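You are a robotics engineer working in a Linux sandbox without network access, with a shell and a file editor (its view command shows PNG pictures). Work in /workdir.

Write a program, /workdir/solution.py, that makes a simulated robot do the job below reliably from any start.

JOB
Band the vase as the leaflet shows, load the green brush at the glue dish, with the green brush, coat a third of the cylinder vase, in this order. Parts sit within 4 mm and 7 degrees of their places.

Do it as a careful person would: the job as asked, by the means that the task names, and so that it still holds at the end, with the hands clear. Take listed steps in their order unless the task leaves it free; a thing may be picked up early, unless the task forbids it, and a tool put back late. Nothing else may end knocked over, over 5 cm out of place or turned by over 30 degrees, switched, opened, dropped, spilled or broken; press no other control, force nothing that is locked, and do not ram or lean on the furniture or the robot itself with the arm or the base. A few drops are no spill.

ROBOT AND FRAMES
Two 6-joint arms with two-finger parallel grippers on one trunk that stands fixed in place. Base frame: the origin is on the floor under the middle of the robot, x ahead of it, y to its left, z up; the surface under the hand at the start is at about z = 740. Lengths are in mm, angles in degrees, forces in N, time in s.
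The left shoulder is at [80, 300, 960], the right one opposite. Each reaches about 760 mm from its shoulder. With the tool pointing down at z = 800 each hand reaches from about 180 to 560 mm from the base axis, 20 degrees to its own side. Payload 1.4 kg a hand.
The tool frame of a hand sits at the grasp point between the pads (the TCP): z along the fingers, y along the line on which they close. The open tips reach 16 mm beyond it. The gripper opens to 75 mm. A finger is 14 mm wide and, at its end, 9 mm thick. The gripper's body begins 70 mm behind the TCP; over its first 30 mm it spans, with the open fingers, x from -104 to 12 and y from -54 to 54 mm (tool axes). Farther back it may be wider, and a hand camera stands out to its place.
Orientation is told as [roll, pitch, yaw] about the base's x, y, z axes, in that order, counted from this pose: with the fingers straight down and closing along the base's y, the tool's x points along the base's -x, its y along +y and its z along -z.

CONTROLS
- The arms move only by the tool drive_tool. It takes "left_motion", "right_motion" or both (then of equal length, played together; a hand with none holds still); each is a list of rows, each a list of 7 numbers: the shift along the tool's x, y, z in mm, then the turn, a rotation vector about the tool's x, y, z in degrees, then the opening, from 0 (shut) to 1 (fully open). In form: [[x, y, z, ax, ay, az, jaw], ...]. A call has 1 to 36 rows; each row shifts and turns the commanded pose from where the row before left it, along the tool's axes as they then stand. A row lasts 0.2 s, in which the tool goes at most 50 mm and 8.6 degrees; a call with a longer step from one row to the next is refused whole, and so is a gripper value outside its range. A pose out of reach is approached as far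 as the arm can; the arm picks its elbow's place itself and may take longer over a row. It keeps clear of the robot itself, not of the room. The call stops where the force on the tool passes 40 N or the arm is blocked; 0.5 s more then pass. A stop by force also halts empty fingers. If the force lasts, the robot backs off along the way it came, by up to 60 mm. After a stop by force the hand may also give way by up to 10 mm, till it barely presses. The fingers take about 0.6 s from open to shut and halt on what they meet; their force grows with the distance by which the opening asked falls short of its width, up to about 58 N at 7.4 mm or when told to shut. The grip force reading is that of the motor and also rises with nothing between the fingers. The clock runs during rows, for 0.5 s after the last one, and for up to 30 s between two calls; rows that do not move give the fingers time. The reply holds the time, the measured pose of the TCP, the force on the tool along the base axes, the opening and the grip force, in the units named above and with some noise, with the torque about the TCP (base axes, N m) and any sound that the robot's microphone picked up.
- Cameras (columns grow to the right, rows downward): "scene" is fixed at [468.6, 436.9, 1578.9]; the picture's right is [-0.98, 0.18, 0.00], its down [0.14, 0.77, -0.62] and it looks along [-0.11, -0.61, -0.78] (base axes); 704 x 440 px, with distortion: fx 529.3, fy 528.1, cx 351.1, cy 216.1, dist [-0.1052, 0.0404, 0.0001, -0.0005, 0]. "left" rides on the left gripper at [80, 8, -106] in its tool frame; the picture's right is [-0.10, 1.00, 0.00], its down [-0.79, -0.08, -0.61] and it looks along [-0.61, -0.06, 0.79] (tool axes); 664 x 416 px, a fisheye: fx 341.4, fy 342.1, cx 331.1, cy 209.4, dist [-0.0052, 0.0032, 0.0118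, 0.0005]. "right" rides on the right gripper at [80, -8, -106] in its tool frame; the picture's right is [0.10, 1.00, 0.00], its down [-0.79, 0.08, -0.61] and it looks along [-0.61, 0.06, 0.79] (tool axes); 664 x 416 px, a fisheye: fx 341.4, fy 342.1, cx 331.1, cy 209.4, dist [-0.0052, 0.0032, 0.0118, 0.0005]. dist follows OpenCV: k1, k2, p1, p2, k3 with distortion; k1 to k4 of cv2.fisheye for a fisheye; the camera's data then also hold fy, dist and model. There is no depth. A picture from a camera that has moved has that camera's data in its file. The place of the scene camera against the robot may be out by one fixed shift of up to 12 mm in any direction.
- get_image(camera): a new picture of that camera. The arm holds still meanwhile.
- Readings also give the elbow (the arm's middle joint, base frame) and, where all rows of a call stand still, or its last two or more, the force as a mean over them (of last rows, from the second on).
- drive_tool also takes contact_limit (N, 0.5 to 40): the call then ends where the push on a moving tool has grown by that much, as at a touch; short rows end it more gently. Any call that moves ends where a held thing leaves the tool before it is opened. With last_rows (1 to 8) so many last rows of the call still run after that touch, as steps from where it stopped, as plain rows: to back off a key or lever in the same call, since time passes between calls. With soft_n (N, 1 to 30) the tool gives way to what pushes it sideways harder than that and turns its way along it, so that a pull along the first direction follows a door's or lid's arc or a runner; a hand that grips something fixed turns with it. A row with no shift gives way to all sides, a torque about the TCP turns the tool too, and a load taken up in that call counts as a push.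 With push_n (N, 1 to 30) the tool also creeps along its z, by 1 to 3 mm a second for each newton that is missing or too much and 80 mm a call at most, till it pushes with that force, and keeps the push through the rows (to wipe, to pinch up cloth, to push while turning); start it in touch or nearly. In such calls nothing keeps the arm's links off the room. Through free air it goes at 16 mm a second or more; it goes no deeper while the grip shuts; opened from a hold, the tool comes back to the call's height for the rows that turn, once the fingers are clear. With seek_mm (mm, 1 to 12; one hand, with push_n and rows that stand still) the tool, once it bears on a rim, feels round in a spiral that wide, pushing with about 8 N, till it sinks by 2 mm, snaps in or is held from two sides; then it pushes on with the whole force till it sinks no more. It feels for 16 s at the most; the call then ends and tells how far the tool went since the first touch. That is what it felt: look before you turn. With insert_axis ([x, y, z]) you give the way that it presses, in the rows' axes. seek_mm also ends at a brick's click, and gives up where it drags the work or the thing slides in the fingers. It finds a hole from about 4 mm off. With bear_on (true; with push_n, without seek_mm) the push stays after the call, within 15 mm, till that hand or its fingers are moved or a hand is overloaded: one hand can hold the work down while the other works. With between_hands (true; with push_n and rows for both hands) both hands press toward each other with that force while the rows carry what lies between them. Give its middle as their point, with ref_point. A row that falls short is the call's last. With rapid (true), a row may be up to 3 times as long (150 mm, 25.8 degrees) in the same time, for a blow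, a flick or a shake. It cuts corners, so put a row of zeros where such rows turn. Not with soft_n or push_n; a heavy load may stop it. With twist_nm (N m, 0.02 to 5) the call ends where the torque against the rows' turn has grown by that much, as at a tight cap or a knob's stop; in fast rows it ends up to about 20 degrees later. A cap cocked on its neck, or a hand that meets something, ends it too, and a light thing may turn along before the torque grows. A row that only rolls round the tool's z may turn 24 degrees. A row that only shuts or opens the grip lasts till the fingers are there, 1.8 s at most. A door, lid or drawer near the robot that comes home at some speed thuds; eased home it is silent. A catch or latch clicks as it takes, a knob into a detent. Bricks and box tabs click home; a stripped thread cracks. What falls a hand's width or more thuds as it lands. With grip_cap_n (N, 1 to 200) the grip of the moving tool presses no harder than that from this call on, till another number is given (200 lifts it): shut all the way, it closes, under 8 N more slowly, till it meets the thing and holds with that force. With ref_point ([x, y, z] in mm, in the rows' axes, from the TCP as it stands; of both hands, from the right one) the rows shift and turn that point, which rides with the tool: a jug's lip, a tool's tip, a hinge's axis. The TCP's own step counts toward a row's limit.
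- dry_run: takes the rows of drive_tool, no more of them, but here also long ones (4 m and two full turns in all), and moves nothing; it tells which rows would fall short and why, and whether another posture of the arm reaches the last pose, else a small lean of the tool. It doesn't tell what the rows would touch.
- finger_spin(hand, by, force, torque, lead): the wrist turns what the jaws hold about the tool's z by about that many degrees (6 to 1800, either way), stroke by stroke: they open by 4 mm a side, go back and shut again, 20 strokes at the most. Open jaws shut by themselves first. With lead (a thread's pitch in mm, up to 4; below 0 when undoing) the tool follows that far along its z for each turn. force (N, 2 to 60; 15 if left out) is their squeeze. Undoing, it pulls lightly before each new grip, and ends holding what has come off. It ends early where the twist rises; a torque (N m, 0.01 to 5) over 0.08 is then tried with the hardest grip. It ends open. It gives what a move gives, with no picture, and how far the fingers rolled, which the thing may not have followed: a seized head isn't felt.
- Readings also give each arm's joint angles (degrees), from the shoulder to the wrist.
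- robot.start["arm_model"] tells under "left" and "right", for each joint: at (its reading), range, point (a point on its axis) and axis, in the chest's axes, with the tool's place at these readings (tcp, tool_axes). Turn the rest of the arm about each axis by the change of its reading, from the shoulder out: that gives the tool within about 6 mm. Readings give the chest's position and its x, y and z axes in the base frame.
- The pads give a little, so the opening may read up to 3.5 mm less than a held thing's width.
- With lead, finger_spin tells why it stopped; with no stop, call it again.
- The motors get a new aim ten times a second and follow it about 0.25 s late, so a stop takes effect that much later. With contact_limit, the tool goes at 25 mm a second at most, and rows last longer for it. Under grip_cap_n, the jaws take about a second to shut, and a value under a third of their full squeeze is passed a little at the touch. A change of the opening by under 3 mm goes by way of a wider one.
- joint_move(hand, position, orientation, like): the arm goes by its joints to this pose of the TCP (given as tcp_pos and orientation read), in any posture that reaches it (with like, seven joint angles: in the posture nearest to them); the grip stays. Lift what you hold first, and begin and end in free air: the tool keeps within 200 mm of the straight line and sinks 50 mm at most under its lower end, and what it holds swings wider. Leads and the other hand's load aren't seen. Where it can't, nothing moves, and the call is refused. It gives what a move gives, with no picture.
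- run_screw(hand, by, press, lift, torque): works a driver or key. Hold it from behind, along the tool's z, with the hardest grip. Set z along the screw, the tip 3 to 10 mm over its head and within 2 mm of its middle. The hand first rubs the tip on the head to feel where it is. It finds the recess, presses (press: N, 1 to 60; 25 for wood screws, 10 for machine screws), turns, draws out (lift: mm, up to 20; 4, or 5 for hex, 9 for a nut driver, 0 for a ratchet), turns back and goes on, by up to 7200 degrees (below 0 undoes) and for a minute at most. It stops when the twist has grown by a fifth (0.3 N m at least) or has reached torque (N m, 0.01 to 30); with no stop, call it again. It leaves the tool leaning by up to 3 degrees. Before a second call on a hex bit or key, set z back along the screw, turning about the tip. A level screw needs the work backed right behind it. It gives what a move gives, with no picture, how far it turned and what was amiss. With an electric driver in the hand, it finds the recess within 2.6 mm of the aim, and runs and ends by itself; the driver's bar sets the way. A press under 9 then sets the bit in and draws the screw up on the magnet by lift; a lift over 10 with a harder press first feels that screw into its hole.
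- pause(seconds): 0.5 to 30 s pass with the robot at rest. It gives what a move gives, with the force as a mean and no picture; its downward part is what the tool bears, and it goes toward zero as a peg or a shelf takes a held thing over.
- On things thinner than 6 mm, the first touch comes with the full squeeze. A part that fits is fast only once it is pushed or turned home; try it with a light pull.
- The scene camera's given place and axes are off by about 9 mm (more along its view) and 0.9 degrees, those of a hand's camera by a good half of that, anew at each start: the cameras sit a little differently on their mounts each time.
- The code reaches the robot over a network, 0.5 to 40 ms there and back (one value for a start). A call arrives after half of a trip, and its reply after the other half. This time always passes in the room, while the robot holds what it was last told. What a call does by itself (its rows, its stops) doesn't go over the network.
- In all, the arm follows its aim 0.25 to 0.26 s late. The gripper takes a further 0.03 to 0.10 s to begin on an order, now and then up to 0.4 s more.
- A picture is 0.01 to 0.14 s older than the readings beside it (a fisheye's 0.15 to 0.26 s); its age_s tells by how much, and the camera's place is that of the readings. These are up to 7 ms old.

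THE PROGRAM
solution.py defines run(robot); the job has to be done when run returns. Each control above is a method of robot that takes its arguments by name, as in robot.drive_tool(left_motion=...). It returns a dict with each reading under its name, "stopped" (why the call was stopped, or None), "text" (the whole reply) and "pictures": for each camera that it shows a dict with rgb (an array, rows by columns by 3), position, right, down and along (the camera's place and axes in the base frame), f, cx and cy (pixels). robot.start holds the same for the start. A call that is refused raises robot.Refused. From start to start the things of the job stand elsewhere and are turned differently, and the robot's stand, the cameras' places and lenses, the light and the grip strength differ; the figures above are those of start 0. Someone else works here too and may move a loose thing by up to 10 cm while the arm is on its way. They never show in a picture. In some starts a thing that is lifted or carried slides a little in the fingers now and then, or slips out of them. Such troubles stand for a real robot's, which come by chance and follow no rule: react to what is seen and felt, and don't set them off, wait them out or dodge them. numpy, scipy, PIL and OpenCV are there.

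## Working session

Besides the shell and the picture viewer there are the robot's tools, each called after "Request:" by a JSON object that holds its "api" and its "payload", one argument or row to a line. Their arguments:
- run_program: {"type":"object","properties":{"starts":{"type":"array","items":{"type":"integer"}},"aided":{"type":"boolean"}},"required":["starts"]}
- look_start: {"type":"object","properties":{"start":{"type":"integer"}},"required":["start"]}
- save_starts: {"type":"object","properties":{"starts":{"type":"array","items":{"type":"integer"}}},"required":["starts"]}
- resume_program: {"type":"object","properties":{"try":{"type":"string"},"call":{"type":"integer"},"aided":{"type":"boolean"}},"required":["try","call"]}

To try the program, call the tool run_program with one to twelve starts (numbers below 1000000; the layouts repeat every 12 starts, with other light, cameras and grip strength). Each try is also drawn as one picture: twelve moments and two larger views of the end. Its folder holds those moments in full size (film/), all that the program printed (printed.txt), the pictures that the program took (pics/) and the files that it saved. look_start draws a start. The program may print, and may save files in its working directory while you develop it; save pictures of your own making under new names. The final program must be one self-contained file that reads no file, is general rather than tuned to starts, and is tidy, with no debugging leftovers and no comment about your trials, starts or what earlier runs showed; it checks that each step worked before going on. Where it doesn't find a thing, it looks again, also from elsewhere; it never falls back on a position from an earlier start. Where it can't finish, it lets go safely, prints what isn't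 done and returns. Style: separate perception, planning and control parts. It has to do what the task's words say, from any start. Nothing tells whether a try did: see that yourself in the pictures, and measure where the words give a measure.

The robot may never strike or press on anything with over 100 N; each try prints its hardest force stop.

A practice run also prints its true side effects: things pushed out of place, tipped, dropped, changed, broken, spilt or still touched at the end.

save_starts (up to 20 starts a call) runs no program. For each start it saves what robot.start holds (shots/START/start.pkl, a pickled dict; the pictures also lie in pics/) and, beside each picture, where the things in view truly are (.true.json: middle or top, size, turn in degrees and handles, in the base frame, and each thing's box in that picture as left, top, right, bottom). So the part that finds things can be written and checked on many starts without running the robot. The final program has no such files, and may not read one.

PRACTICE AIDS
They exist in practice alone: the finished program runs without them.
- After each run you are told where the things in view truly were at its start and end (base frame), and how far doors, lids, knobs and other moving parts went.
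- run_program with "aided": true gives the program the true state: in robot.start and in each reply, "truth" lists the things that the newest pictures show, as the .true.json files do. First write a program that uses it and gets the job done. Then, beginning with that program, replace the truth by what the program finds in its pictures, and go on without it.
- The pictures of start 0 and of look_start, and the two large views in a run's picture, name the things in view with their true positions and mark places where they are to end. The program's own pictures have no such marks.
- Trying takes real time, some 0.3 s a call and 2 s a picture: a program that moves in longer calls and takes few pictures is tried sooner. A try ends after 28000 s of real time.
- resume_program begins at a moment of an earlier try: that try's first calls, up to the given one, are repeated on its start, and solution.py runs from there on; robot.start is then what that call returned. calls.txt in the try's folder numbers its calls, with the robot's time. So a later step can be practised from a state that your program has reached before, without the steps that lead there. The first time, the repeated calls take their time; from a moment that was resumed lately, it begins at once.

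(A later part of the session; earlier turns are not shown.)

```bash
cd /workdir && cat src/80_coating.py
```

```text
# ======================================================================================
# The job: working with the brush
# ======================================================================================

PASSING_SPREAD = {HELPER: (0.5, 3.0, 4.0, 1.2, 4.0, 1.2), PAINTER: (4.0, 4.0, 4.0, 1.5, 3.0, 1.5)}
SIDE_VIEW_SPREAD = (3.0, 0.3, 5.0, 0.3, 4.0, 1.0)
STROKES_PER_DIP, MOST_SWEEPS = 10, 3
MOST_REGRIPS = 4
SHARE_PER_LOAD, SHARE_WANTED = 0.27, 0.37
LEAST_USED_PER_STROKE, MOST_USED_PER_STROKE = 0.045, 0.13
TINT_OF_GLUE, FADING_PER_LOAD, FADING_WHEN_SPENT = 0.55, 0.172, 0.25


class Coat:
    """How far the coating has come. Glue does not show on the glass, so its share is reckoned from how the bristles fade."""

    def __init__(self):
        self.share, self.sweeps, self.harder = 0.0, 0, 0.0
        self.to_do, self.unreckoned = [], []
        self.strokes_left, self.dipped = 0, False
        self.dry = self.full = self.spent = None

    @property
    def finished(self):
        return self.share > SHARE_WANTED or (self.sweeps >= MOST_SWEEPS and not self.to_do and not self.unreckoned)

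    def refill(self, tint):
        """Note the bristles' tint after a dip. Tells whether they have taken up glue."""
        self.dipped = False
        if tint < (self.dry + TINT_OF_GLUE if None in (self.spent, self.full) else (self.spent + self.full) / 2 - 0.03):
            return False
        self.full, self.strokes_left = tint, STROKES_PER_DIP
        return True

    def forget_tints(self):
        """The next tint cannot be compared with the earlier ones, so the strokes since the last dip count as little as they may."""
        self.share += LEAST_USED_PER_STROKE * len(self.unreckoned) * SHARE_PER_LOAD * (self.sweeps == 1)
        self.full, self.spent, self.unreckoned, self.strokes_left = None, None, [], 0

    def reckon(self, tint):
        """Count the glue that has gone since the last dip. Stripes that cannot have got their part are to be brushed again."""
        if self.full is None:
            return
        fading = (self.full - tint) / (self.full - self.dry)
        used = float(np.clip(fading / FADING_PER_LOAD, 0, min(MOST_USED_PER_STROKE * len(self.unreckoned), 1)))
        self.share += used * SHARE_PER_LOAD
        if fading > FADING_WHEN_SPENT:
            self.to_do = self.unreckoned[-3:] + self.to_do
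        elif self.sweeps == 1 and self.harder < 4 and used < 0.04 * (len(self.unreckoned) - 2):
            self.to_do, self.harder = self.unreckoned + self.to_do, self.harder + 2.5
        self.spent, self.unreckoned = tint, []


class Painter(Builder):
    """Takes the brush, loads it, coats the vase and puts the brush back."""

    def __init__(self, robot):
        super().__init__(robot)
        self.coat, self.dip_height, self.regrips = Coat(), 2.0, 0
        self.brush_home = self.showing = self.examined_opening = None

    def has_pen_grip(self):
        return self.holder_of(BRUSH) == PAINTER and self.arms[PAINTER].grasp.for_painting

    def ready_to_paint(self):
        arm = self.arms[PAINTER]
        return self.has_pen_grip() and (sits_as_pen(arm.in_hand, arm.opening) or self.regrips >= MOST_REGRIPS)

    def pick_up_brush(self):
        """Take the brush across its handle, if possible so that the helper can pass it on."""
        self.park_both()
        middle = self.scene.places[BRUSH][:3, 3]
        view = self.look_at(min(HANDS, key=lambda hand: reach_from(hand, middle)), middle, 250, 60)
        self.confirm([view or self.look("scene")], BRUSH)
        place = self.scene.places[BRUSH]
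        self.brush_home = place if self.brush_home is None else self.brush_home
        grasps = cross_grasps(self.scene, HELPER, place, self.empty_space)
        passable = (grasp for grasp in grasps if plan_handover(grasp, pen_grasps(), self.empty_space))
        grasp = next(itertools.chain(passable, grasps), None) or next(iter(cross_grasps(self.scene, PAINTER, place, self.empty_space)), None)
        if grasp is None:
            raise Setback("no hand can take the brush")
        self.park(OTHER[grasp.hand])
        self.take(BRUSH, grasp)

    def lay_brush(self, places):
        hand = self.holder_of(BRUSH)
        arm = self.arms[hand]
        brush = plan_laying(self.empty_space(hand, opening=arm.grasp.opening), arm.in_hand, arm.grasp.opening, places)
        if brush is None:
            raise Setback("there is no place for the brush")
        planned = arm.in_hand
        self.park(OTHER[hand])
        self.go(hand, laying_pose(planned, shifted(brush, LIFT * Z)))
        self.check_grip(hand, self.look(hand), must_see=False)
        if np.any(slip_between(unrolled(planned, -Z - X), unrolled(arm.in_hand, -Z - X)) > (12, 10)):
            raise Setback("the brush has shifted in the fingers")
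        self.slide(hand, laying_pose(arm.in_hand, shifted(brush, -1 * Z)), 30, free=False)
        self.release(hand)
        self.withdraw(hand, 70)
        self.confirm([self.look(hand)], BRUSH)

    def expect_brush(self, grasp, brush):
        """Believe the brush to be held out at a pose, where a grasp must still have room."""
        space, aim = self.space(grasp.hand, [BRUSH]), brush @ inverse(grasp.in_hand)
        for joints in (space.joints_for(tool, 3) for tool in (aim, backed_off(aim, grasp.stand_off))):
            if joints is None or space.gaps(joints)[0] < 13:
                raise Setback("the brush has shifted in the fingers")
        self.scene.places[BRUSH] = brush

    def sight_brush(self, grasp, view):
        """See the brush from the hand that is about to take it over, which can tell best whether it has swung in the other's fingers."""
        giver = OTHER[grasp.hand]
        arm, tool = self.arms[giver], self.tool(giver)
        brush = self.scene.offered(view, tool, PASSING_SPREAD[giver])
        if brush is None:
            raise Setback("the brush is not to be seen")
        swing = difference(brush, tool @ arm.in_hand)[3:] @ tool[:3, 1]
        if abs(swing) > 12:
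            arm.in_hand = pose(turn(swing * Y)) @ arm.in_hand
            raise Setback("the brush has swung round in the fingers")
        self.expect_brush(grasp, brush)

    def hand_over(self, giver, grasps):
        """Pass the brush to the other hand, which takes it in one of these grasps. Tells whether there was a way to do so."""
        arm = self.arms[giver]
        plan = plan_handover(replace(arm.grasp, in_hand=arm.in_hand), grasps, self.empty_space)
        if plan is None:
            return False
        frame, grasp = plan
        self.park(grasp.hand)
        self.go(giver, frame @ inverse(arm.in_hand))
        self.check_grip(giver)
        brush = self.tool(giver) @ arm.in_hand
        if not grasp.for_painting:
            grasp = replace(grasp, in_hand=grasp.in_hand @ inverse(unrolled(brush, frame[:3, 2])) @ brush)
        self.expect_brush(grasp, brush)
        self.close_on(BRUSH, grasp, lambda view: self.sight_brush(grasp, view))
        arm.held = None
        arm.grip(arm.grasp.opening)
        self.withdraw(giver, arm.grasp.stand_off + 15)
        self.park(giver)
        self.check_grip(grasp.hand)
        return True

    def pass_to_helper(self, places):
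        """Give the brush to the helper, if it can take it so that it could lay it on one of the first of some places."""
        for place in places[:7]:
            if self.hand_over(PAINTER, cross_grasps(self.scene, HELPER, place, self.empty_space, CENTRED, 3)):
                return

    def take_brush(self):
        """Bring the brush into the painter's grasp, by way of the helper's."""
        self.examined_opening, self.coat.strokes_left = None, 0
        if self.has_pen_grip():
            self.regrips += 1
            self.pass_to_helper(brush_places(self.scene))
        elif self.holder_of(BRUSH) is None:
            self.coat.forget_tints()
            self.pick_up_brush()
        if self.holder_of(BRUSH) != HELPER or not self.hand_over(HELPER, pen_grasps()):
            self.lay_brush(brush_places(self.scene))
            raise Setback("the brush had to be laid down to be taken in another way")

    def put_brush_back(self):
        """Lay the brush where it was first found, or else as near to there as can be."""
        places = brush_places(self.scene, self.brush_home)
        if self.has_pen_grip() and len(self.arms[PAINTER].shunned) < 5:
            self.pass_to_helper(places)
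        self.lay_brush(places)

    def tip(self, tool):
        return tool @ tip_frame(self.arms[PAINTER].in_hand)

    def grip_is_known(self):
        """Whether the brush sticks out as far as it was seen to. Its own hand's camera cannot tell, but its tapered handle does."""
        return self.examined_opening is not None and abs(self.arms[PAINTER].opening - self.examined_opening) < 1

    def examine(self):
        """Show the brush to the helper's camera, which sees from the side how it sits in the fingers. Gives the bristles' tint.

        Tints are compared, so the same view is used again for as long as it serves."""
        arm = self.arms[PAINTER]
        self.park(HELPER)
        if self.showing is None:
            self.coat.forget_tints()
        showing, self.showing = self.showing or plan_showing(self.space(PAINTER), self.space(HELPER), arm.in_hand), None
        if showing is None:
            raise Setback("the brush cannot be shown to the other hand")
        self.go(PAINTER, showing[0] @ inverse(tip_frame(arm.in_hand)))
        self.check_grip(PAINTER)
        if not self.try_go(HELPER, showing[1:]):
            raise Setback(f"there is no clear way for the {HELPER} hand")
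        seen = self.scene.from_aside(self.look(HELPER), arm.posture, BRUSH, arm.in_hand, SIDE_VIEW_SPREAD)
        tint = None if seen is None else bristle_tint(seen[0], self.tool(PAINTER) @ seen[1])
        if tint is None:
            raise Setback("the bristles are not to be seen")
        arm.in_hand, self.showing, self.examined_opening = seen[1], showing, arm.opening
        self.coat.dry = tint if self.coat.dry is None else self.coat.dry
        self.park(HELPER)
        self.check_grip(PAINTER)
        return tint

    def reckon(self):
        self.coat.reckon(self.examine())

    def check_load(self):
        """See that the brush has taken up glue. It goes deeper next time if it has not."""
        if not self.coat.refill(self.examine()):
            self.dip_height = max(self.dip_height - 3, -6)
            raise Setback("the brush has not taken up glue")

    def dip(self):
        """Lower the bristles nearly to the floor of the dish. They go less deep next time if they have pushed it along."""
        arm = self.arms[PAINTER]
        tip = plan_dip(self.space(PAINTER), arm.in_hand, self.scene.places[DISH])
        if tip is None:
            raise Setback("the brush cannot reach into the dish")

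        def tool_at(height):
            return shifted(self.scene.places[DISH] @ tip, height * Z) @ inverse(tip_frame(arm.in_hand))

        self.go(PAINTER, tool_at(ABOVE_DISH))
        view = self.look(PAINTER)
        self.confirm([view], DISH)
        self.check_grip(PAINTER, view)
        before = self.scene.places[DISH]
        for height in (DISH_HEIGHT + 6, 17):
            self.slide(PAINTER, tool_at(height), 40)
        self.slide(PAINTER, tool_at(self.dip_height), 40, free=False)
        arm.wait(5)
        self.coat.dipped = True
        self.slide(PAINTER, tool_at(ABOVE_DISH), 50, free=False)
        if not self.scene.confirm([self.look(PAINTER)], DISH) or length(difference(self.scene.places[DISH], before)[:2]) > 3:
            self.dip_height = min(self.dip_height + 2, 5)

    def press_at(self, stroke, height, way_in):
        """Slide the tip to a height on the vase and press it on, till it has pushed the glass away or is held back by it."""
        vase = self.scene.places[VASE]
        for harder in (0, 3):
            aim = stroke.pressing(self.arms[PAINTER].in_hand, vase, height, self.coat.harder + harder)
            self.slide(PAINTER, [*way_in, aim], 40, free=False)
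            aimed, reached = (length(local(vase, self.tip(tool)[:3, 3])[:2]) for tool in (aim, self.tool(PAINTER)))
            if reached < VASE.radius - 1.5 or reached > aimed + 6:
                return
            way_in = []

    def brush_stripe(self):
        """Brush the next stripe from top to bottom. Every other sweep round the vase runs between the stripes of the one before."""
        arm, coat = self.arms[PAINTER], self.coat
        if not coat.to_do:
            coat.to_do = plan_sweep(self.space(PAINTER), arm.in_hand, self.scene.places[VASE], coat.sweeps % 2 * STRIPE / 2)
            coat.sweeps += 1
            if not coat.to_do:
                raise Setback("the brush cannot reach the vase")
        stroke = plan_stroke(self.space(PAINTER), arm.in_hand, self.scene.places[VASE], coat.to_do.pop(0))

        def way_out(height):
            return stroke.way_out(arm.in_hand, self.scene.places[VASE], height)

        if stroke.effort < math.inf:
            self.go(PAINTER, way_out(STROKE_TOP)[-1])
            view = self.look(PAINTER, learn=False)
            self.confirm([view], VASE, close_up=True)
            self.check_grip(PAINTER, view)
        if stroke.effort < math.inf and self.ready_to_paint():
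            coat.unreckoned.append(stroke.azimuth)
            coat.strokes_left -= 1
            self.press_at(stroke, STROKE_TOP, way_out(STROKE_TOP)[:1])
            self.press_at(stroke, STROKE_BOTTOM, [])
            self.slide(PAINTER, way_out(STROKE_BOTTOM), 70, free=False)
        if not coat.to_do:
            coat.strokes_left = 0
```

```bash
cd /workdir && cat src/54_grasps.py src/56_brushwork.py
```

```text
# ======================================================================================
# Planning: how to take the parts and where to build
# ======================================================================================

HOVER, LIFT = 22.0, 35.0
FINGER_GRACE = 12.0
SPINS = np.arange(0, 360, 10.0)


@dataclass
class Grasp:
    """How to take a thing: its pose in the tool frame, the range of the fingers' opening on it and their opening before,
    from how far back along them to come, and how the hand's camera may correct that pose."""
    in_hand: np.ndarray
    widths: tuple
    dislike: float = 0.0
    opening: float = FULL_OPENING
    hand: str = ""
    stand_off: float = 60.0
    spread: tuple = GRIP_SPREAD
    for_painting: bool = False

    def holds_at(self, opening):
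        return self.widths[0] < opening < self.widths[1]


def hold(tilt, height, in_tool):
    """A round thing's pose in the frame of a tilted tool, where its axis at some height passes a point."""
    return pose(position=in_tool) @ inverse(pose(tool_rotation(0, tilt), height * Z))


def clasps(kind):
    """The ways to hold a round thing across its middle."""
    widths = kind.grip_width - 3.5, kind.grip_width + 3.5
    if kind is VASE:
        for tilt in (25, 35, 45, 55):
            under_palm = (60 - kind.radius * math.sin(tilt * RAD)) / math.cos(tilt * RAD)
            yield Grasp(hold(tilt, kind.height - under_palm, -2 * X), widths, abs(tilt - 27) / 5)
        for tilt, height in itertools.product((63, 70, 77, 84, 88, 92), (64, 72, 80)):
            yield Grasp(hold(tilt, height, 7 * Z - 2 * X), widths, tilt / 6)
    else:
        for tilt, higher in itertools.product((-15, -5, 5, 15, 25, 35, 45), (0, 3)):
            yield Grasp(hold(tilt, max(kind.height - 1, 19) + higher, -4 * X), widths, abs(tilt - 30) / 4 + higher)


def pinches(band):
    """The ways to hold a band by its wall, upright or leaning outward, which need less room but only serve to move it."""
    for tilt, lean, side in itertools.product((-20, -10, 5, 20), (0, 15), (-1, 1)):
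        at_wall = pose(tool_rotation(0, tilt, -side * lean), (0, side * (band.radius - 4), max(22, 21 + tilt / 5) + lean / 7))
        yield Grasp(pose(position=-10 * X) @ inverse(at_wall), (0.6, 13.0), abs(tilt - 10) / 6 + lean / 2, opening=36.0)


def squared(kind, in_hand, grasp):
    """A thing's pose in the tool frame once the closing fingers have pushed it square between them."""
    def turned(frame):
        axis = frame[:3, 2 if kind.radius else 0]
        return pose(turn(turn_between(axis, axis * (1, 0, 1)))) @ frame
    aside = 0 if kind is BRUSH else turned(grasp.in_hand)[1, 3]
    return shifted(turned(in_hand), (aside - turned(in_hand)[1, 3]) * Y)


def slip_between(before, after):
    """How far a held thing has slid through the fingers, and by what angle it has turned in them."""
    return np.array([length((after @ inverse(before))[:3, 3]), length(difference(after, before)[3:])])


def spun(frame, spin):
    return frame @ pose(turn(spin * Z))


def depth_of_reach(kind, in_hand):
    """How far a held part can follow its axis into its seat before the vase's top nears the palm."""
    seat = SEATS[kind]
    depths = np.arange(seat.mouth - seat.rest, 0, -2.0)
    if seat.base is not VASE:
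        return depths[0]
    hand = np.vstack([PLATE_BALLS, HOUSING_BALLS])
    gaps = [(drum(VASE.radius, -200, depth).at(in_hand).distance(hand[:, :3]) - hand[:, 3]).min() for depth in depths]
    return depths[np.argmax(np.array(gaps) > 3)]


def hover_of(kind):
    """How high over its goal a thing is brought. The vase may have slid far down in the fingers by then."""
    return 2 * HOVER if kind is VASE else HOVER


def best_arrival(space, kind, in_hand, frame, depth):
    """The least effort and the spin with which a held round thing can come down its axis to below a frame."""
    def effort(spin):
        end = spun(frame, spin) @ pose(position=-depth * Z) @ inverse(in_hand)
        return space.effort([shifted(end, (depth + hover_of(kind)) * frame[:3, 2]), end, backed_off(end, 80)], grace=FINGER_GRACE)
    return min((effort(spin), spin) for spin in SPINS)


def seat_of(scene, kind, in_hand):
    """The frame of the mouth that a part's foot has to reach, and how far it then goes down."""
    seat = SEATS[kind]
    return scene.places[seat.base] @ pose(position=seat.mouth * Z), depth_of_reach(kind, in_hand)


def best_departure(space, kind, place, in_hand):
    """The least effort with which a round thing can be taken, and the spin and the stand-off for it."""
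    top = max(carry(place, kind.balls[:, :3])[:, 2] + kind.balls[:, 3])
    options = []
    for spin in SPINS:
        tool = spun(place, spin) @ inverse(in_hand)
        stand_off = float(np.clip((top + 35 - tool[2, 3]) / max(-tool[2, 2], 0.01), 60, 130))
        options.append((space.effort([tool, backed_off(tool, stand_off), shifted(tool, LIFT * Z)], grace=FINGER_GRACE), spin, stand_off))
    return min(options)


def plan_grasp(scene, kind, place, grasps, space_for, site=None):
    """The easiest grasp of a round thing with which it can also be put on a site or else on its seat; or None."""
    least, best = math.inf, None
    for grasp, hand in itertools.product(sorted(grasps, key=lambda grasp: grasp.dislike), HANDS):
        if grasp.dislike >= least:
            break
        effort, spin, stand_off = best_departure(space_for(hand, [kind], grasp.opening), kind, place, grasp.in_hand)
        effort += grasp.dislike
        if effort < least:
            goal, beside = ((site, 0.0), [kind]) if site is not None else (seat_of(scene, kind, grasp.in_hand), [kind, VASE])
            effort += best_arrival(space_for(hand, beside, grasp.opening), kind, squared(kind, grasp.in_hand, grasp), *goal)[0]
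        if effort < least:
            least, best = effort, replace(grasp, in_hand=spun(grasp.in_hand, -spin), hand=hand, stand_off=stand_off)
    return best


def reach_from(hand, point):
    return length(np.subtract(point[:2], (60, 300 * SIDE[hand])))


def is_good_site(scene, place):
    """Whether the vase can be built up and coated on a pedestal that stands there."""
    before_leaflet = -local(scene.places[LEAFLET], place[:3, 3])[1]
    return (scene.is_level(place) and before_leaflet > 55
            and 330 < reach_from("right", place[:3, 3]) < 560 and 420 < reach_from("left", place[:3, 3]) < 670)


def free_sites(scene, kind, place):
    """Places on the board for a thing, first those with room, in easy reach and near to where it is."""
    points = carry(scene.calibration.board, level_grid((-160, -70), (161, 71), 14.0, 0).reshape(-1, 3))
    gaps = np.min([solid.distance(points + 8 * Z) for solid in scene.solids([kind])], axis=0) - kind.radius
    ways = np.linalg.norm(points - place[:3, 3], axis=1)
    right, left = (np.array([reach_from(hand, point) for point in points]) for hand in ("right", "left"))
    strains = np.maximum(right - 490, 0) + (np.maximum(left - 600, 0) if kind is PEDESTAL else np.maximum(260 - right, 0))
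    inside = np.all(np.abs(local(scene.calibration.board, points)[:, :2]) < BOARD_HALF - kind.radius - 4, axis=1)
    order = np.argsort(np.maximum(55 - gaps, 0) + 0.15 * ways + 0.5 * strains)
    sites = [flat_pose(*points[k]) for k in order if gaps[k] > 12 and inside[k]]
    return [site for site in sites if kind is not PEDESTAL or is_good_site(scene, site)]


def plan_move(scene, kind, space_for):
    """A grasp and a site that bring the pedestal to where the vase can be built, or a band to where it can be clasped."""
    for site in free_sites(scene, kind, scene.places[kind])[:24:3]:
        if kind is PEDESTAL or plan_grasp(scene, kind, site, clasps(kind), space_for):
            grasps = clasps(kind) if kind.height > WIDE_BAND.height else [*clasps(kind), *pinches(kind)]
            grasp = plan_grasp(scene, kind, scene.places[kind], grasps, space_for, site)
            if grasp:
                return grasp, site
    return None



# ======================================================================================
# Planning: how to hold the brush, dip it and stroke with it
# ======================================================================================

PAINTER, HELPER = "left", "right"
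PEN_TILT, PEN_STATION = 80.0, -62.0
END_ON_SPREAD = (1.5, 1.0, 0.0, 1.5, 3.0, 2.0)


def pen_grasps():
    """The painter's grasps: near the handle's end, with the brush nearly along the fingers and its flat face toward them."""
    poses = [pose(turn((PEN_TILT - 180) * Y) @ turn(roll * X), -3 * X) @ pose(position=-PEN_STATION * X) for roll in (90, -90)]
    return [Grasp(in_hand, (3.5, 11.0), 0.0, 40.0, PAINTER, 70.0, END_ON_SPREAD, True) for in_hand in poses]


def sits_as_pen(in_hand, opening):
    """Whether the handle still lies between the pads about as it was taken. One that has wandered far soon falls."""
    along, across, middle = in_hand[:3, 0], in_hand[:3, 1], in_hand[:3, 3]
    at_pads = middle + (8 - middle[2]) / along[2] * along
    pivot = heading((along[2], -along[0])) - (90 - PEN_TILT)
    return opening > 5.7 and -12 < at_pads[0] < 5 and -8 < pivot < 10 and abs(across[1]) < math.sin(50 * RAD)


def sunk_fingers(board, tool, opening, margin):
    """How far the fingertips are under the ground, which is the board's top within a margin around it, and how low they reach."""
    finger = FINGER_CORNERS + opening / 2 * Y
    corners = carry(tool, np.vstack([finger, finger * (1, -1, 1)]))
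    ground = np.where(beyond_board(board, corners)[0] < margin, BOARD_Z, TABLE_Z)
    return max((ground - corners[:, 2]).max(), 0), corners[:, 2].min()


CENTRED = [(34.0, 0, 4), (25.0, 0, 4), (19.0, 0, 4)]
OFF_CENTRE = [(25.0, side * aside, margin) for side in (-1, 1) for aside, margin in ((6, 4), (8.5, 3), (9.5, 1))]


def cross_grasps(scene, hand, place, space_for, ways=CENTRED + OFF_CENTRE, count=8):
    """The few easiest grasps across its handle with which a hand can take the brush from a place.

    Each way is an opening, how far aside of the handle it is centred, and the margin kept to the board's edge."""
    board, options, grasps = scene.calibration.board, [], []
    for (opening, aside, margin), station, flip, tilt in itertools.product(ways, (10, 22, -2, 32, -18, -35), (180, 0), (-8, 5, 18, 30, 42, 54)):
        rotation, handle = tool_rotation(heading(place[:3, 0]) + flip, tilt), carry(place, station * X)
        handle[2] = max(handle[2], on_ground(board, handle[None])[0, 2] + HANDLE_RADIUS)
        tool = pose(rotation, handle + rotation @ (0, aside, -4))
        rise, lowest = sunk_fingers(board, tool, opening, margin)
        if handle[2] - (lowest + rise) > 3.5:
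            dislike = (34 - opening) / 1.5 + abs(aside) + 6 * (4 - margin) + abs(station - 12) / 4 + abs(tilt - 15) / 8 + 3 * (flip == 0)
            options.append(Grasp(inverse(shifted(tool, max(rise - 1.5, 0) * Z)) @ place, (6.0, 14.0), dislike, opening, hand))
    spaces = {opening: space_for(hand, [BRUSH], opening) for opening, _, _ in ways}
    for grasp in sorted(options, key=lambda grasp: grasp.dislike):
        if len(grasps) == count and grasp.dislike > grasps[-1].dislike:
            break
        tool = place @ inverse(grasp.in_hand)
        grasp.dislike += spaces[grasp.opening].effort([tool, backed_off(tool, 60), shifted(tool, LIFT * Z)], grace=FINGER_GRACE)
        if grasp.dislike < math.inf:
            grasps = sorted([*grasps, grasp], key=lambda grasp: grasp.dislike)[:count]
    return grasps


def brush_places(scene, home=None):
    """Places to lay the brush: at its home or beside that, on its rests, and on free parts of the board."""
    board = scene.calibration.board

    def room_at(place):
        points = carry(place, BRUSH.balls[:, :3])
        level = np.ptp(on_ground(board, points)[:, 2]) == 0
        return level * min(solid.distance(points).min() for solid in scene.solids([BRUSH]))

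    def lying_at(points, yaws):
        return list(lying(on_ground(board, points) + HANDLE_RADIUS * Z, yaws))

    places = []
    if home is not None:
        beside = home[:3, 3] + np.outer((15, -15, 30, -30), np.cross(Z, home[:3, 0]))
        places += [home] + [place for place in lying_at(beside, [heading(home[:3, 0])]) if room_at(place) > 15]
    places += [spun(board @ BRUSH_ON_RESTS, yaw) for yaw in (0, 180)]
    free = lying_at(carry(board, level_grid((-140, -70), (141, 71), 35.0, 0).reshape(-1, 3)), np.arange(0, 360, 30))
    free = [place for place in free if room_at(place) > 25 and reach_from(HELPER, place[:3, 3]) < 520]
    return places + sorted(free, key=lambda place: -min(room_at(place), 70) + length(place[:3, 3] - board[:3, 3]) / 10)[:24]


def unrolled(brush, up):
    """The brush's frame, turned about its length till its z is as near to a direction as can be."""
    along = brush[:3, 0]
    across = unit(np.cross(up, along))
    return pose(np.c_[along, across, np.cross(along, across)], brush[:3, 3])


def laying_pose(in_hand, place):
    """The tool's pose that holds the brush along a place, with the fingers leaning to neither side."""
    return unrolled(place, Z) @ inverse(unrolled(in_hand, -Z - X))


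def plan_laying(space, in_hand, opening, places):
    """The brush's pose from which a hand can let it go onto the first of some places; or None.

    Where the hand has no room to hold it flat, its bristles touch down first."""
    tip = pose(position=BRUSH_TIP * X)
    for slope, place in itertools.product((0, 20, 28), places):
        brush = unrolled(place, Z) @ tip @ pose(turn(slope * Y), slope / 3 * Z) @ inverse(tip)
        rise = max(sunk_fingers(space.calibration.board, laying_pose(in_hand, brush), opening, 4)[0] - 1.5, 0)
        tool = laying_pose(in_hand, shifted(brush, rise * Z))
        if rise < 6 and space.effort([tool, backed_off(tool, 60), shifted(tool, LIFT * Z)], grace=FINGER_GRACE) < math.inf:
            return shifted(brush, rise * Z)
    return None


def drop_risk(board, brush):
    """How bad it would be if the brush slipped out at a pose: it should fall no great way, and well inside the table's near edge."""
    _, inward, height = local(board, brush[:3, 3])
    return height / 15 + max(-30 - inward, 0) / 3


def plan_handover(held, grasps, space_for):
    """A pose of the brush at which it can pass from one grasp to one of some others, and that one; or None."""
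    spaces = {hand: space_for(hand, [BRUSH], 12) for hand in HANDS}
    board, rng, options = spaces[PAINTER].calibration.board, np.random.default_rng(0), []
    for grasp in itertools.islice(itertools.cycle(grasps), 6000):
        yaw, slope, roll, *place = rng.uniform((-110, -20, -180, -300, -130, 60), (20, 50, 180, 100, 80, 300))
        frame = pose(turn(yaw * Z) @ turn(slope * Y) @ turn(roll * X), carry(board, place))
        margin = 20.0
        for each, share in itertools.product((held, grasp), (0, 1)):
            if margin > 5:
                joints = solve_joints(each.hand, backed_off(frame @ inverse(each.in_hand), share * each.stand_off))
                margin = min(margin, 0 if joints is None else joint_margins(joints).min())
        if margin > 5 and min(solid.distance(carry(frame, BRUSH.balls[:, :3])).min() for solid in spaces[PAINTER].solids + spaces[PAINTER].ground) > 40:
            options.append((drop_risk(board, frame) - margin, frame, grasp))

    def effort(frame, grasp):
        total = grasp.dislike + drop_risk(board, frame)
        for one, other in ((held, grasp), (grasp, held)):
            joints, tool = spaces[other.hand].joints_for(frame @ inverse(other.in_hand)), frame @ inverse(one.in_hand)
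            if joints is None or total == math.inf:
                return math.inf
            space = replace(spaces[one.hand], on_tool=hand_balls(one.hand, one.opening), other_arm=spaces[other.hand].balls_at(joints))
            total += space.effort([tool, backed_off(tool, one.stand_off)], least_gap=18)
        return total

    efforts = [(effort(*option[1:]), *option[1:]) for option in sorted(options, key=lambda option: option[0])[:300]]
    least, frame, grasp = min(efforts, key=lambda entry: entry[0], default=(math.inf, None, None))
    return (frame, grasp) if least < math.inf else None


def tip_frame(in_hand):
    """The frame of the brush's tip in the painter's tool frame: x along the brush, z up the bristles' width."""
    width = in_hand[:3, 1]
    return unrolled(in_hand @ pose(position=BRUSH_TIP * X), width * np.sign(-width[0]))


def pointing(tip, yaw, slope, roll=0.0):
    return pose(turn(yaw * Z) @ turn(slope * Y) @ turn(roll * X), tip)


def brush_space(space, in_hand):
    """The painter's room where the bristles are meant to touch."""
    return replace(space, on_tool=np.vstack([hand_balls(PAINTER, 8), carry_balls(in_hand, BRUSH.balls[:-3])]))


def plan_showing(painter, helper, in_hand):
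    """A pose of the brush's tip, and the helper's posture from which its camera faces the flat of the bristles; or None."""
    board, options = painter.calibration.board, []
    for x, y, z, yaw, slope in itertools.product(range(-220, 61, 70), (-70, 0, 70), (110, 170, 230, 290), range(-84, -11, 18), (12, 26)):
        tip = pointing(carry(board, (x, y, z)), yaw, slope)
        options.append((drop_risk(board, tip @ pose(position=-BRUSH_TIP * X)) + painter.effort([tip @ inverse(tip_frame(in_hand))], 30), tip))
    for _, tip in sorted((option for option in options if option[0] < math.inf), key=lambda option: option[0]):
        space = replace(helper, other_arm=painter.balls_at(painter.joints_for(tip @ inverse(tip_frame(in_hand)))))
        for joints in viewpoints(space, carry(tip, -70 * X), 250, 18, heading(tip[:3, 1]), leeway=16):
            eye = (helper.tool_at(joints) @ helper.calibration.mount[HELPER])[:3, 3]
            sights = np.linspace(eye, carry(tip, np.outer(range(0, -221, -20), X)), 20)
            if min(solid.distance(sights).min() for solid in helper.solids) > 10 and not helper.setbacks_near(joints):
                return tip, joints
    return None


DISH_FLOOR, ABOVE_DISH = 2.0, 45.0
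BRUSH_PROFILE = np.vstack([np.linspace((0, 0, -10), (-28, 0, -10), 5), np.linspace((-35, 0, -8.6), (-62, 0, -4.8), 5),
                           np.linspace((-72, 0, -5.5), (-130, 0, -5.5), 6), [(0, 0, 10)]])


def room_in_dish(points):
    """How far points in the dish's frame are from its wall: inside of it or above it."""
    beyond = np.abs(points[:, :2]) - (GLUE_HALF - GLUE_CORNER)
    inside = GLUE_CORNER - np.linalg.norm(np.maximum(beyond, 0), axis=1) - np.minimum(beyond.max(1), 0)
    return np.maximum(inside - 4, points[:, 2] - DISH_HEIGHT).min()


def plan_dip(space, in_hand, dish):
    """The pose of the brush's tip, in the dish's frame, with its lower corner on the floor; or None."""
    space = replace(space, solids=[solid for solid in space.solids if solid.distance(carry(dish, 10 * Z)) > 0])
    options = []
    for swing, slope in itertools.product(range(-60, 61, 10), range(22, 63, 5)):
        yaw = bearing_from(PAINTER, dish[:3, 3]) + swing - heading(dish[:3, 0])
        corners = [pointing(along * direction(yaw) + DISH_FLOOR * Z, yaw, slope) for along in range(-10, 41, 5)]
        tip = max((corner @ pose(position=BRUSH_HALF_WIDTH * Z) for corner in corners), key=lambda tip: room_in_dish(carry(tip, BRUSH_PROFILE)))
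        room = room_in_dish(carry(tip, BRUSH_PROFILE))
        if room > 1:
            tool = dish @ tip @ inverse(tip_frame(in_hand))
            options.append((brush_space(space, in_hand).effort([tool, shifted(tool, ABOVE_DISH * Z)]) + 3 * max(9 - room, 0) + slope / 10, tip))
    least, tip = min(options, key=lambda option: option[0], default=(math.inf, None))
    return tip if least < math.inf else None


STRIPE = 12
STROKE_TOP, STROKE_BOTTOM = 120.0, 42.0
ANGLES_OF_ATTACK = [*itertools.product((14, 25, 36), (8, 18, 30, 42)), (50, 8), (50, 18)]
SKID = 0.3


@dataclass
class Stroke:
    """A stripe down the vase between its bands. The brush meets the glass at the grazing angle, whose sign tells from which side."""
    azimuth: float
    grazing: float
    slope: float
    effort: float = math.inf

    def tool(self, in_hand, vase, height, gap, back=0.0):
        """The tool's pose with the tip at a height on the vase and a gap from it, drawn back from there along the brush.

        The tip's edge lies along the glass, with its upper and its lower end pressed a little harder from stripe to stripe.
        Pressed on, the tip skids some way round the vase, so it is aimed short of its stripe."""
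        aim = self.azimuth - SKID * self.grazing
        tip = carry(vase, height * Z) + (VASE.radius + gap) * direction(aim)
        yaw = aim + math.copysign(90, self.grazing) + self.grazing
        roll = math.atan(math.sin(self.slope * RAD) * math.tan(self.grazing * RAD)) / RAD + (4 if self.azimuth // STRIPE % 2 else -4)
        return pointing(tip, yaw, self.slope, roll) @ pose(position=-back * X) @ inverse(tip_frame(in_hand))

    def pressing(self, in_hand, vase, height, harder):
        """The tool's pose that presses the tip on. High up the vase gives way; lower down the wrist has to, which it does sideways."""
        sideways = 1 + 4.5 * (STROKE_TOP - height) / (STROKE_TOP - STROKE_BOTTOM) + harder
        return self.tool(in_hand, vase, height, -4 - sideways, sideways * abs(math.sin(self.grazing * RAD)))

    def way_out(self, in_hand, vase, height):
        return [self.tool(in_hand, vase, height, 10), self.tool(in_hand, vase, height, 18, 45)]


def plan_stroke(space, in_hand, vase, azimuth):
    """The easiest stroke down a stripe; its effort is infinite where there is none."""
    space, strokes = brush_space(space, in_hand), []
    for (grazing, slope), side in itertools.product(ANGLES_OF_ATTACK, (-1, 1)):
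        stroke = Stroke(azimuth, side * grazing, slope)
        ends = [stroke.tool(in_hand, vase, height, gap, back) for gap, back in ((-10, 0), (18, 45)) for height in (STROKE_TOP, STROKE_BOTTOM)]
        stroke.effort = space.effort(ends, least_gap=8) + max(25 - grazing, 3 * (grazing - 25)) / 6 + slope / 5
        strokes.append(stroke)
    return min(strokes, key=lambda stroke: stroke.effort)


def plan_sweep(space, in_hand, vase, offset):
    """The azimuths of the stripes that the brush can reach, in their order round the vase from the side that faces away from the painter."""
    far_side = bearing_from(PAINTER, vase[:3, 3]) // STRIPE * STRIPE + offset
    return [azimuth for azimuth in far_side + np.arange(0, 360, STRIPE) if plan_stroke(space, in_hand, vase, azimuth).effort < math.inf]
```

```bash
cd /workdir && cat src/70_assembly.py src/90_run.py
```

```text
# ======================================================================================
# The job: finding the things and putting the vase together
# ======================================================================================

LAST_GAP, FIRST_DEPTH = 10.0, 12.0


class Builder(Worker):
    """Finds things, takes them and seats them."""

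    def __init__(self, robot):
        super().__init__(robot)
        self.vain_searches = 0

    def begin(self):
        """Learn how the cameras sit, clear the view and find the board roughly."""
        pictures = self.robot.start["pictures"]
        for hand, arm in self.arms.items():
            self.calibration.find_mount(View(pictures[hand]), arm.posture)
        views = [self.view_of(picture, camera) for camera, picture in pictures.items()]
        for hand in HANDS:
            with contextlib.suppress(Setback):
                self.slide(hand, parking_pose(hand), 200)
        self.calibration.expect_board(views + [self.look("scene")])

    def locate(self):
        """Look around, round by round, until no thing is missing."""
        free = [hand for hand, arm in self.arms.items() if arm.held is None]
        views = [self.look(hand) for hand in HANDS if hand not in free]
        for looks in lookouts(self.calibration.board, self.scene.last_seen(self.missing()), free):
            for hand, point, distance, elevation in looks:
                if any(look[0] != hand for look in looks):
                    self.park(OTHER[hand])
                views.append(self.look_at(hand, point, distance, elevation))
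            self.park(hand)
            views = [view for view in views if view is not None] + [self.look("scene")]
            if not self.calibration.board_settled or sum(map(self.calibration.revise, views)) < 2:
                self.scene.settle_board(views)
            self.scene.find(views, self.missing())
            if not self.missing():
                self.vain_searches = 0
                return
        self.vain_searches += 1
        raise Setback("the " + " and the ".join(kind.name for kind in self.missing()) + " cannot be found")

    def confirm(self, views, kind, close_up=False):
        if not self.scene.confirm(views, kind, close_up):
            raise Setback(f"the {kind.name} is not where it was")

    def holder_of(self, kind):
        return next((hand for hand, arm in self.arms.items() if arm.held is kind), None)

    def close_on(self, kind, grasp, sight):
        """Come up to a thing and grip it. On the way, `sight` is given views from which to correct the thing's believed place."""
        hand, arm = grasp.hand, self.arms[grasp.hand]

        def aim():
            return self.scene.places[kind] @ inverse(grasp.in_hand)

        arm.grasp = grasp
        arm.grip(grasp.opening)
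        self.go(hand, backed_off(aim(), grasp.stand_off))
        sight(self.look(hand))
        self.slide(hand, backed_off(aim(), 0.55 * grasp.stand_off), 60)
        sight(self.look(hand))
        self.reach(hand, aim())
        arm.grip(0)
        place = self.scene.lift(kind)
        if not grasp.holds_at(arm.opening):
            raise Setback(f"the fingers have not closed on the {kind.name}")
        arm.held, arm.in_hand = kind, squared(kind, inverse(self.tool(hand)) @ place, grasp)

    def take(self, kind, grasp):
        """Grip a thing and lift it. A part that slides far through the fingers is let down again."""
        hand, arm = grasp.hand, self.arms[grasp.hand]
        self.close_on(kind, grasp, lambda view: self.confirm([view], kind))
        gripped, place = arm.in_hand, self.tool(hand) @ arm.in_hand
        self.slide(hand, shifted(self.tool(hand), LIFT * Z), free=False)
        self.check_grip(hand)
        if kind.radius and slip_between(gripped, arm.in_hand)[0] > 15:
            self.slide(hand, shifted(place, -2 * Z) @ inverse(arm.in_hand), 25, free=False)
            self.release(hand)
            self.withdraw(hand, grasp.stand_off)
            raise Setback(f"the {kind.name} has slid through the fingers")

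    def check_grip(self, hand, view=None, must_see=True):
        """Feel that a thing is still held, and see how it sits in the fingers."""
        arm = self.arms[hand]
        if not arm.grasp.holds_at(arm.opening):
            raise Setback(f"the {arm.held.name} has slipped out of the fingers")
        crosswise = arm.held is BRUSH and not arm.grasp.for_painting
        guess = squared(BRUSH, arm.in_hand, arm.grasp) if crosswise else arm.in_hand
        in_hand = self.scene.in_hand([view or self.look(hand, learn=False)], arm.held, self.tool(hand), guess, arm.grasp.spread, crosswise)
        if in_hand is not None:
            arm.in_hand = in_hand
        elif must_see:
            raise Setback(f"the {arm.held.name} does not sit in the fingers as it should")

    def release(self, hand):
        """Open the fingers, and believe the thing to stay where it is."""
        arm = self.arms[hand]
        self.scene.places[arm.held] = self.tool(hand) @ arm.in_hand
        arm.held = None
        arm.grip(arm.grasp.opening)

    def fetch(self, kind):
        """Take a part so that it can be seated, after moving it first if it lies too awkwardly."""
        for moved in (False, True):
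            self.park_both()
            grasp = plan_grasp(self.scene, kind, self.scene.places[kind], clasps(kind), self.empty_space)
            if grasp is not None:
                return self.take(kind, grasp)
            if not moved:
                self.move(kind)
        raise Setback(f"no hand can take the {kind.name}")

    def move(self, kind):
        """Stand a round thing on a better place."""
        self.park_both()
        plan = plan_move(self.scene, kind, self.empty_space)
        if plan is None:
            raise Setback(f"no hand can move the {kind.name} to a better place")
        grasp, site = plan
        self.take(kind, grasp)
        self.set_down(grasp.hand, [site])

    def set_down(self, hand, sites):
        """Stand a held round thing on the first of some level places that will do."""
        arm = self.arms[hand]
        kind, space = arm.held, self.empty_space(hand, opening=arm.grasp.opening)
        for site in sites:
            effort, spin = best_arrival(space, kind, arm.in_hand, site, 0)
            if effort < math.inf:
                break
        else:
            raise Setback(f"the {kind.name} cannot be set down")
        self.park(OTHER[hand])
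        self.go(hand, shifted(spun(site, spin), hover_of(kind) * Z) @ inverse(arm.in_hand))
        self.check_grip(hand, must_see=False)
        self.slide(hand, shifted(spun(site, spin), -3 * Z) @ inverse(arm.in_hand), 25, free=False)
        self.release(hand)
        self.scene.places[kind] = self.scene.levelled(self.scene.places[kind])
        self.withdraw(hand, 80)
        self.confirm([self.look(hand)], kind)

    def watch(self, hand, point, tools):
        """Have a hand look at a point from the side, out of the way of some poses of the other hand."""
        space, other = self.space(hand), self.space(OTHER[hand])
        busy = [replace(space, other_arm=other.balls_at(joints)) for joints in map(other.joints_for, tools) if joints is not None]
        aside = (joints for joints in viewpoints(space, point, 230, 20) if all(each.clearance(joints) > 32 for each in busy))
        if not self.try_go(hand, aside):
            raise Setback(f"the {hand} hand finds no place to watch from")
        return self.look(hand)

    def line_up(self, hand, approach, aside):
        """Bring a held part square over its seat, or as far aside of it as asked. Gives its foot and the gap that is left."""
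        doubt = 4.0
        for _ in range(8):
            measured = approach.measure({camera: self.look(camera, learn=False) for camera in HANDS}, self.tool(hand), doubt)
            if measured is None:
                raise Setback(f"the {approach.kind.name} and its seat are not both to be seen")
            (offset, lean), doubt = measured, 2.0
            self.arms[hand].in_hand = approach.seen[hand][0]
            part = self.tool(hand) @ self.arms[hand].in_hand
            foot, gap = part[:3, 3], -offset[2]
            downward = self.descent(hand, foot)[1]
            miss = offset + aside - gap * downward
            if length(lean) > 2.0 or length(miss) > 4.0 or not 4 < gap < 18:
                self.slide(hand, nudged(part, np.r_[offset + aside - LAST_GAP * downward, lean]) @ inverse(part) @ self.tool(hand), 25)
            elif length(miss) > approach.seat.slack:
                self.nudge(hand, foot, miss, 0.6 * approach.seat.slack)
            else:
                break
        return foot, gap

    def insert(self, hand, approach):
        """Lower a part into the mouth of its seat, trying a little to each side if it stands on the rim. Gives its depth."""
        outward = direction(bearing_from(hand, self.tool(hand)[:3, 3]))
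        for aside in (0 * Z, 0 * Z, outward, -outward, np.cross(Z, outward), np.cross(outward, Z)):
            foot, gap = self.line_up(hand, approach, aside * approach.seat.slack)
            travel = self.lower(hand, foot, gap + FIRST_DEPTH)
            if travel > gap + 5.5:
                return travel - gap
            self.lower(hand, foot - travel * Z, -LAST_GAP)
        raise Setback(f"the {approach.kind.name} does not go into its seat")

    def seat(self, kind):
        """Put a part on its base, under the eyes of both hands."""
        if self.holder_of(kind) is None:
            self.fetch(kind)
        hand, seat = self.holder_of(kind), SEATS[kind]
        arm, watcher = self.arms[hand], OTHER[hand]
        mouth, depth = seat_of(self.scene, kind, arm.in_hand)
        effort, spin = best_arrival(self.empty_space(hand, [VASE]), kind, arm.in_hand, mouth, depth)
        if effort == math.inf:
            self.set_down(hand, free_sites(self.scene, kind, mouth)[:30:3])
            raise Setback(f"the {kind.name} cannot be brought to its seat in this grip")

        def tool_at(height):
            return spun(self.scene.places[seat.base], spin) @ pose(position=(seat.mouth + height) * Z) @ inverse(arm.in_hand)

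        planned = arm.in_hand
        self.park(watcher)
        self.go(hand, tool_at(hover_of(kind)))
        self.check_grip(hand)
        if np.any(slip_between(planned, arm.in_hand) > (8, 6)):
            raise Setback(f"the {kind.name} has shifted in the fingers")
        self.confirm([self.watch(watcher, mouth[:3, 3], [tool_at(-depth), backed_off(tool_at(-depth), 80)])], seat.base)
        entered = self.insert(hand, Approach(self.scene, kind, arm.in_hand))
        home = depth + (2 if depth >= seat.mouth - seat.rest else 0)
        self.slide(hand, shifted(self.tool(hand), (entered - home) * mouth[:3, 2]), 30, free=False)
        self.release(hand)
        self.withdraw(hand, 85)
        views = [self.look(hand), self.look_at(watcher, carry(self.scene.places[seat.base], (seat.rest + 15) * Z), 240, 25)]
        if not self.scene.check_seat([view for view in views if view], kind):
            raise Setback(f"the {kind.name} does not sit in its place")


# ======================================================================================
# The job: its steps in their order
# ======================================================================================

MOST_SETBACKS, MOST_VAIN_SEARCHES = 20, 3


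class Job(Painter):
    def __init__(self, robot):
        super().__init__(robot)
        self.inspected, self.setbacks = False, 0

    def steps(self):
        """Each step's name, whether it is done, and what does it."""
        scene, coat, tower = self.scene, self.coat, self.scene.tower()
        standing = VASE in tower or PEDESTAL in tower and is_good_site(scene, scene.places[PEDESTAL])
        yield "find the things", not self.missing(), self.locate
        yield "stand the pedestal within reach", standing, lambda: self.build(self.move, PEDESTAL)
        for kind in SEATS:
            yield f"seat the {kind.name}", kind in tower, lambda kind=kind: self.build(self.seat, kind)
        yield "take the brush", coat.finished or self.ready_to_paint(), self.take_brush
        yield "see how much glue has gone on", coat.strokes_left > 0 or not coat.unreckoned, self.reckon
        yield "see that the brush has taken up glue", coat.finished or not coat.dipped, self.check_load
        yield "see how the brush sits in the fingers", coat.finished or self.grip_is_known(), self.examine
        yield "load the brush", coat.finished or coat.strokes_left > 0, self.dip
        yield "coat a third of the vase", coat.finished, self.brush_stripe
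        yield "put the brush back", self.holder_of(BRUSH) is None, self.put_brush_back
        yield "check the banded vase", self.inspected, self.inspect

    def build(self, action, kind):
        """Do a step of the assembly, which needs free hands."""
        self.inspected = False
        self.put_away(keep=kind if kind is not PEDESTAL else None)
        action(kind)

    def put_away(self, keep=None):
        for hand, arm in self.arms.items():
            if arm.held is BRUSH:
                self.put_brush_back()
            elif arm.held not in (None, keep):
                self.set_down(hand, free_sites(self.scene, arm.held, self.tool(hand))[:30:3])

    def inspect(self):
        """See that the vase and its bands still sit as they should."""
        self.park_both()
        views = [self.look_at(HELPER, VASE.middle(self.scene.places[VASE]), 280, 25) or self.look("scene")]
        self.confirm(views, PEDESTAL)
        for kind in (WIDE_BAND, LIPPED_BAND):
            if not self.scene.check_seat(views, kind):
                raise Setback(f"the {kind.name} does not sit in its place")
        self.inspected = True

    def recover(self):
        """After a setback: note what has left the fingers, and get the hands clear."""
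        for hand, arm in self.arms.items():
            arm.shunned.append(arm.goal)
            with contextlib.suppress(Setback):
                arm.wait()
            if arm.held is not None and not arm.grasp.holds_at(arm.opening):
                self.scene.lose(arm.held, self.tool(hand) @ arm.in_hand)
                arm.held = None
            self.scene.places.pop(arm.held, None)
        for hand, arm in self.arms.items():
            with contextlib.suppress(Setback):
                if arm.held is None and arm.jaw == 0:
                    arm.grip(arm.grasp.opening)
                self.back_out(hand)

    def attempt(self, name, action):
        """Do a step and tell whether it has worked."""
        try:
            action()
        except Setback as setback:
            print(f"Setback in '{name}': {setback}.")
            self.setbacks += 1
            self.recover()
            return False
        return True

    def work(self):
        """Do the first step that is not done, again and again. After three setbacks in a row, what is held is taken afresh."""
        while self.setbacks < MOST_SETBACKS and self.vain_searches < MOST_VAIN_SEARCHES:
            name, action = next(((name, action) for name, done, action in self.steps() if not done), (None, None))
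            if action is None:
                break
            if not self.attempt(name, action):
                if len(self.arms[PAINTER].shunned) % 3 == 0:
                    self.attempt("free the hands", self.put_away)
            elif action != self.locate:
                for arm in self.arms.values():
                    arm.shunned.clear()
        self.finish()

    def finish(self):
        """Let go of what is still held, get the hands clear and say how the job stands."""
        undone = [name for name, done, _ in self.steps() if not done]
        for name, action in (("free the hands", self.put_away), ("get the hands clear", self.park_both)):
            if not any(self.attempt(name, action) for _ in range(6)):
                undone.append(name)
        if not undone and self.coat.share < 1 / 3:
            undone.append("coat a third of the vase")
        print("Not done: " + "; ".join(undone) + "." if undone else "The vase is banded and coated, and the brush is back.")
        print(f"By the glue that has left the bristles, about {self.coat.share:.0%} of the vase is coated.")


def run(robot):
    job = Job(robot)
    job.begin()
    job.work()
```

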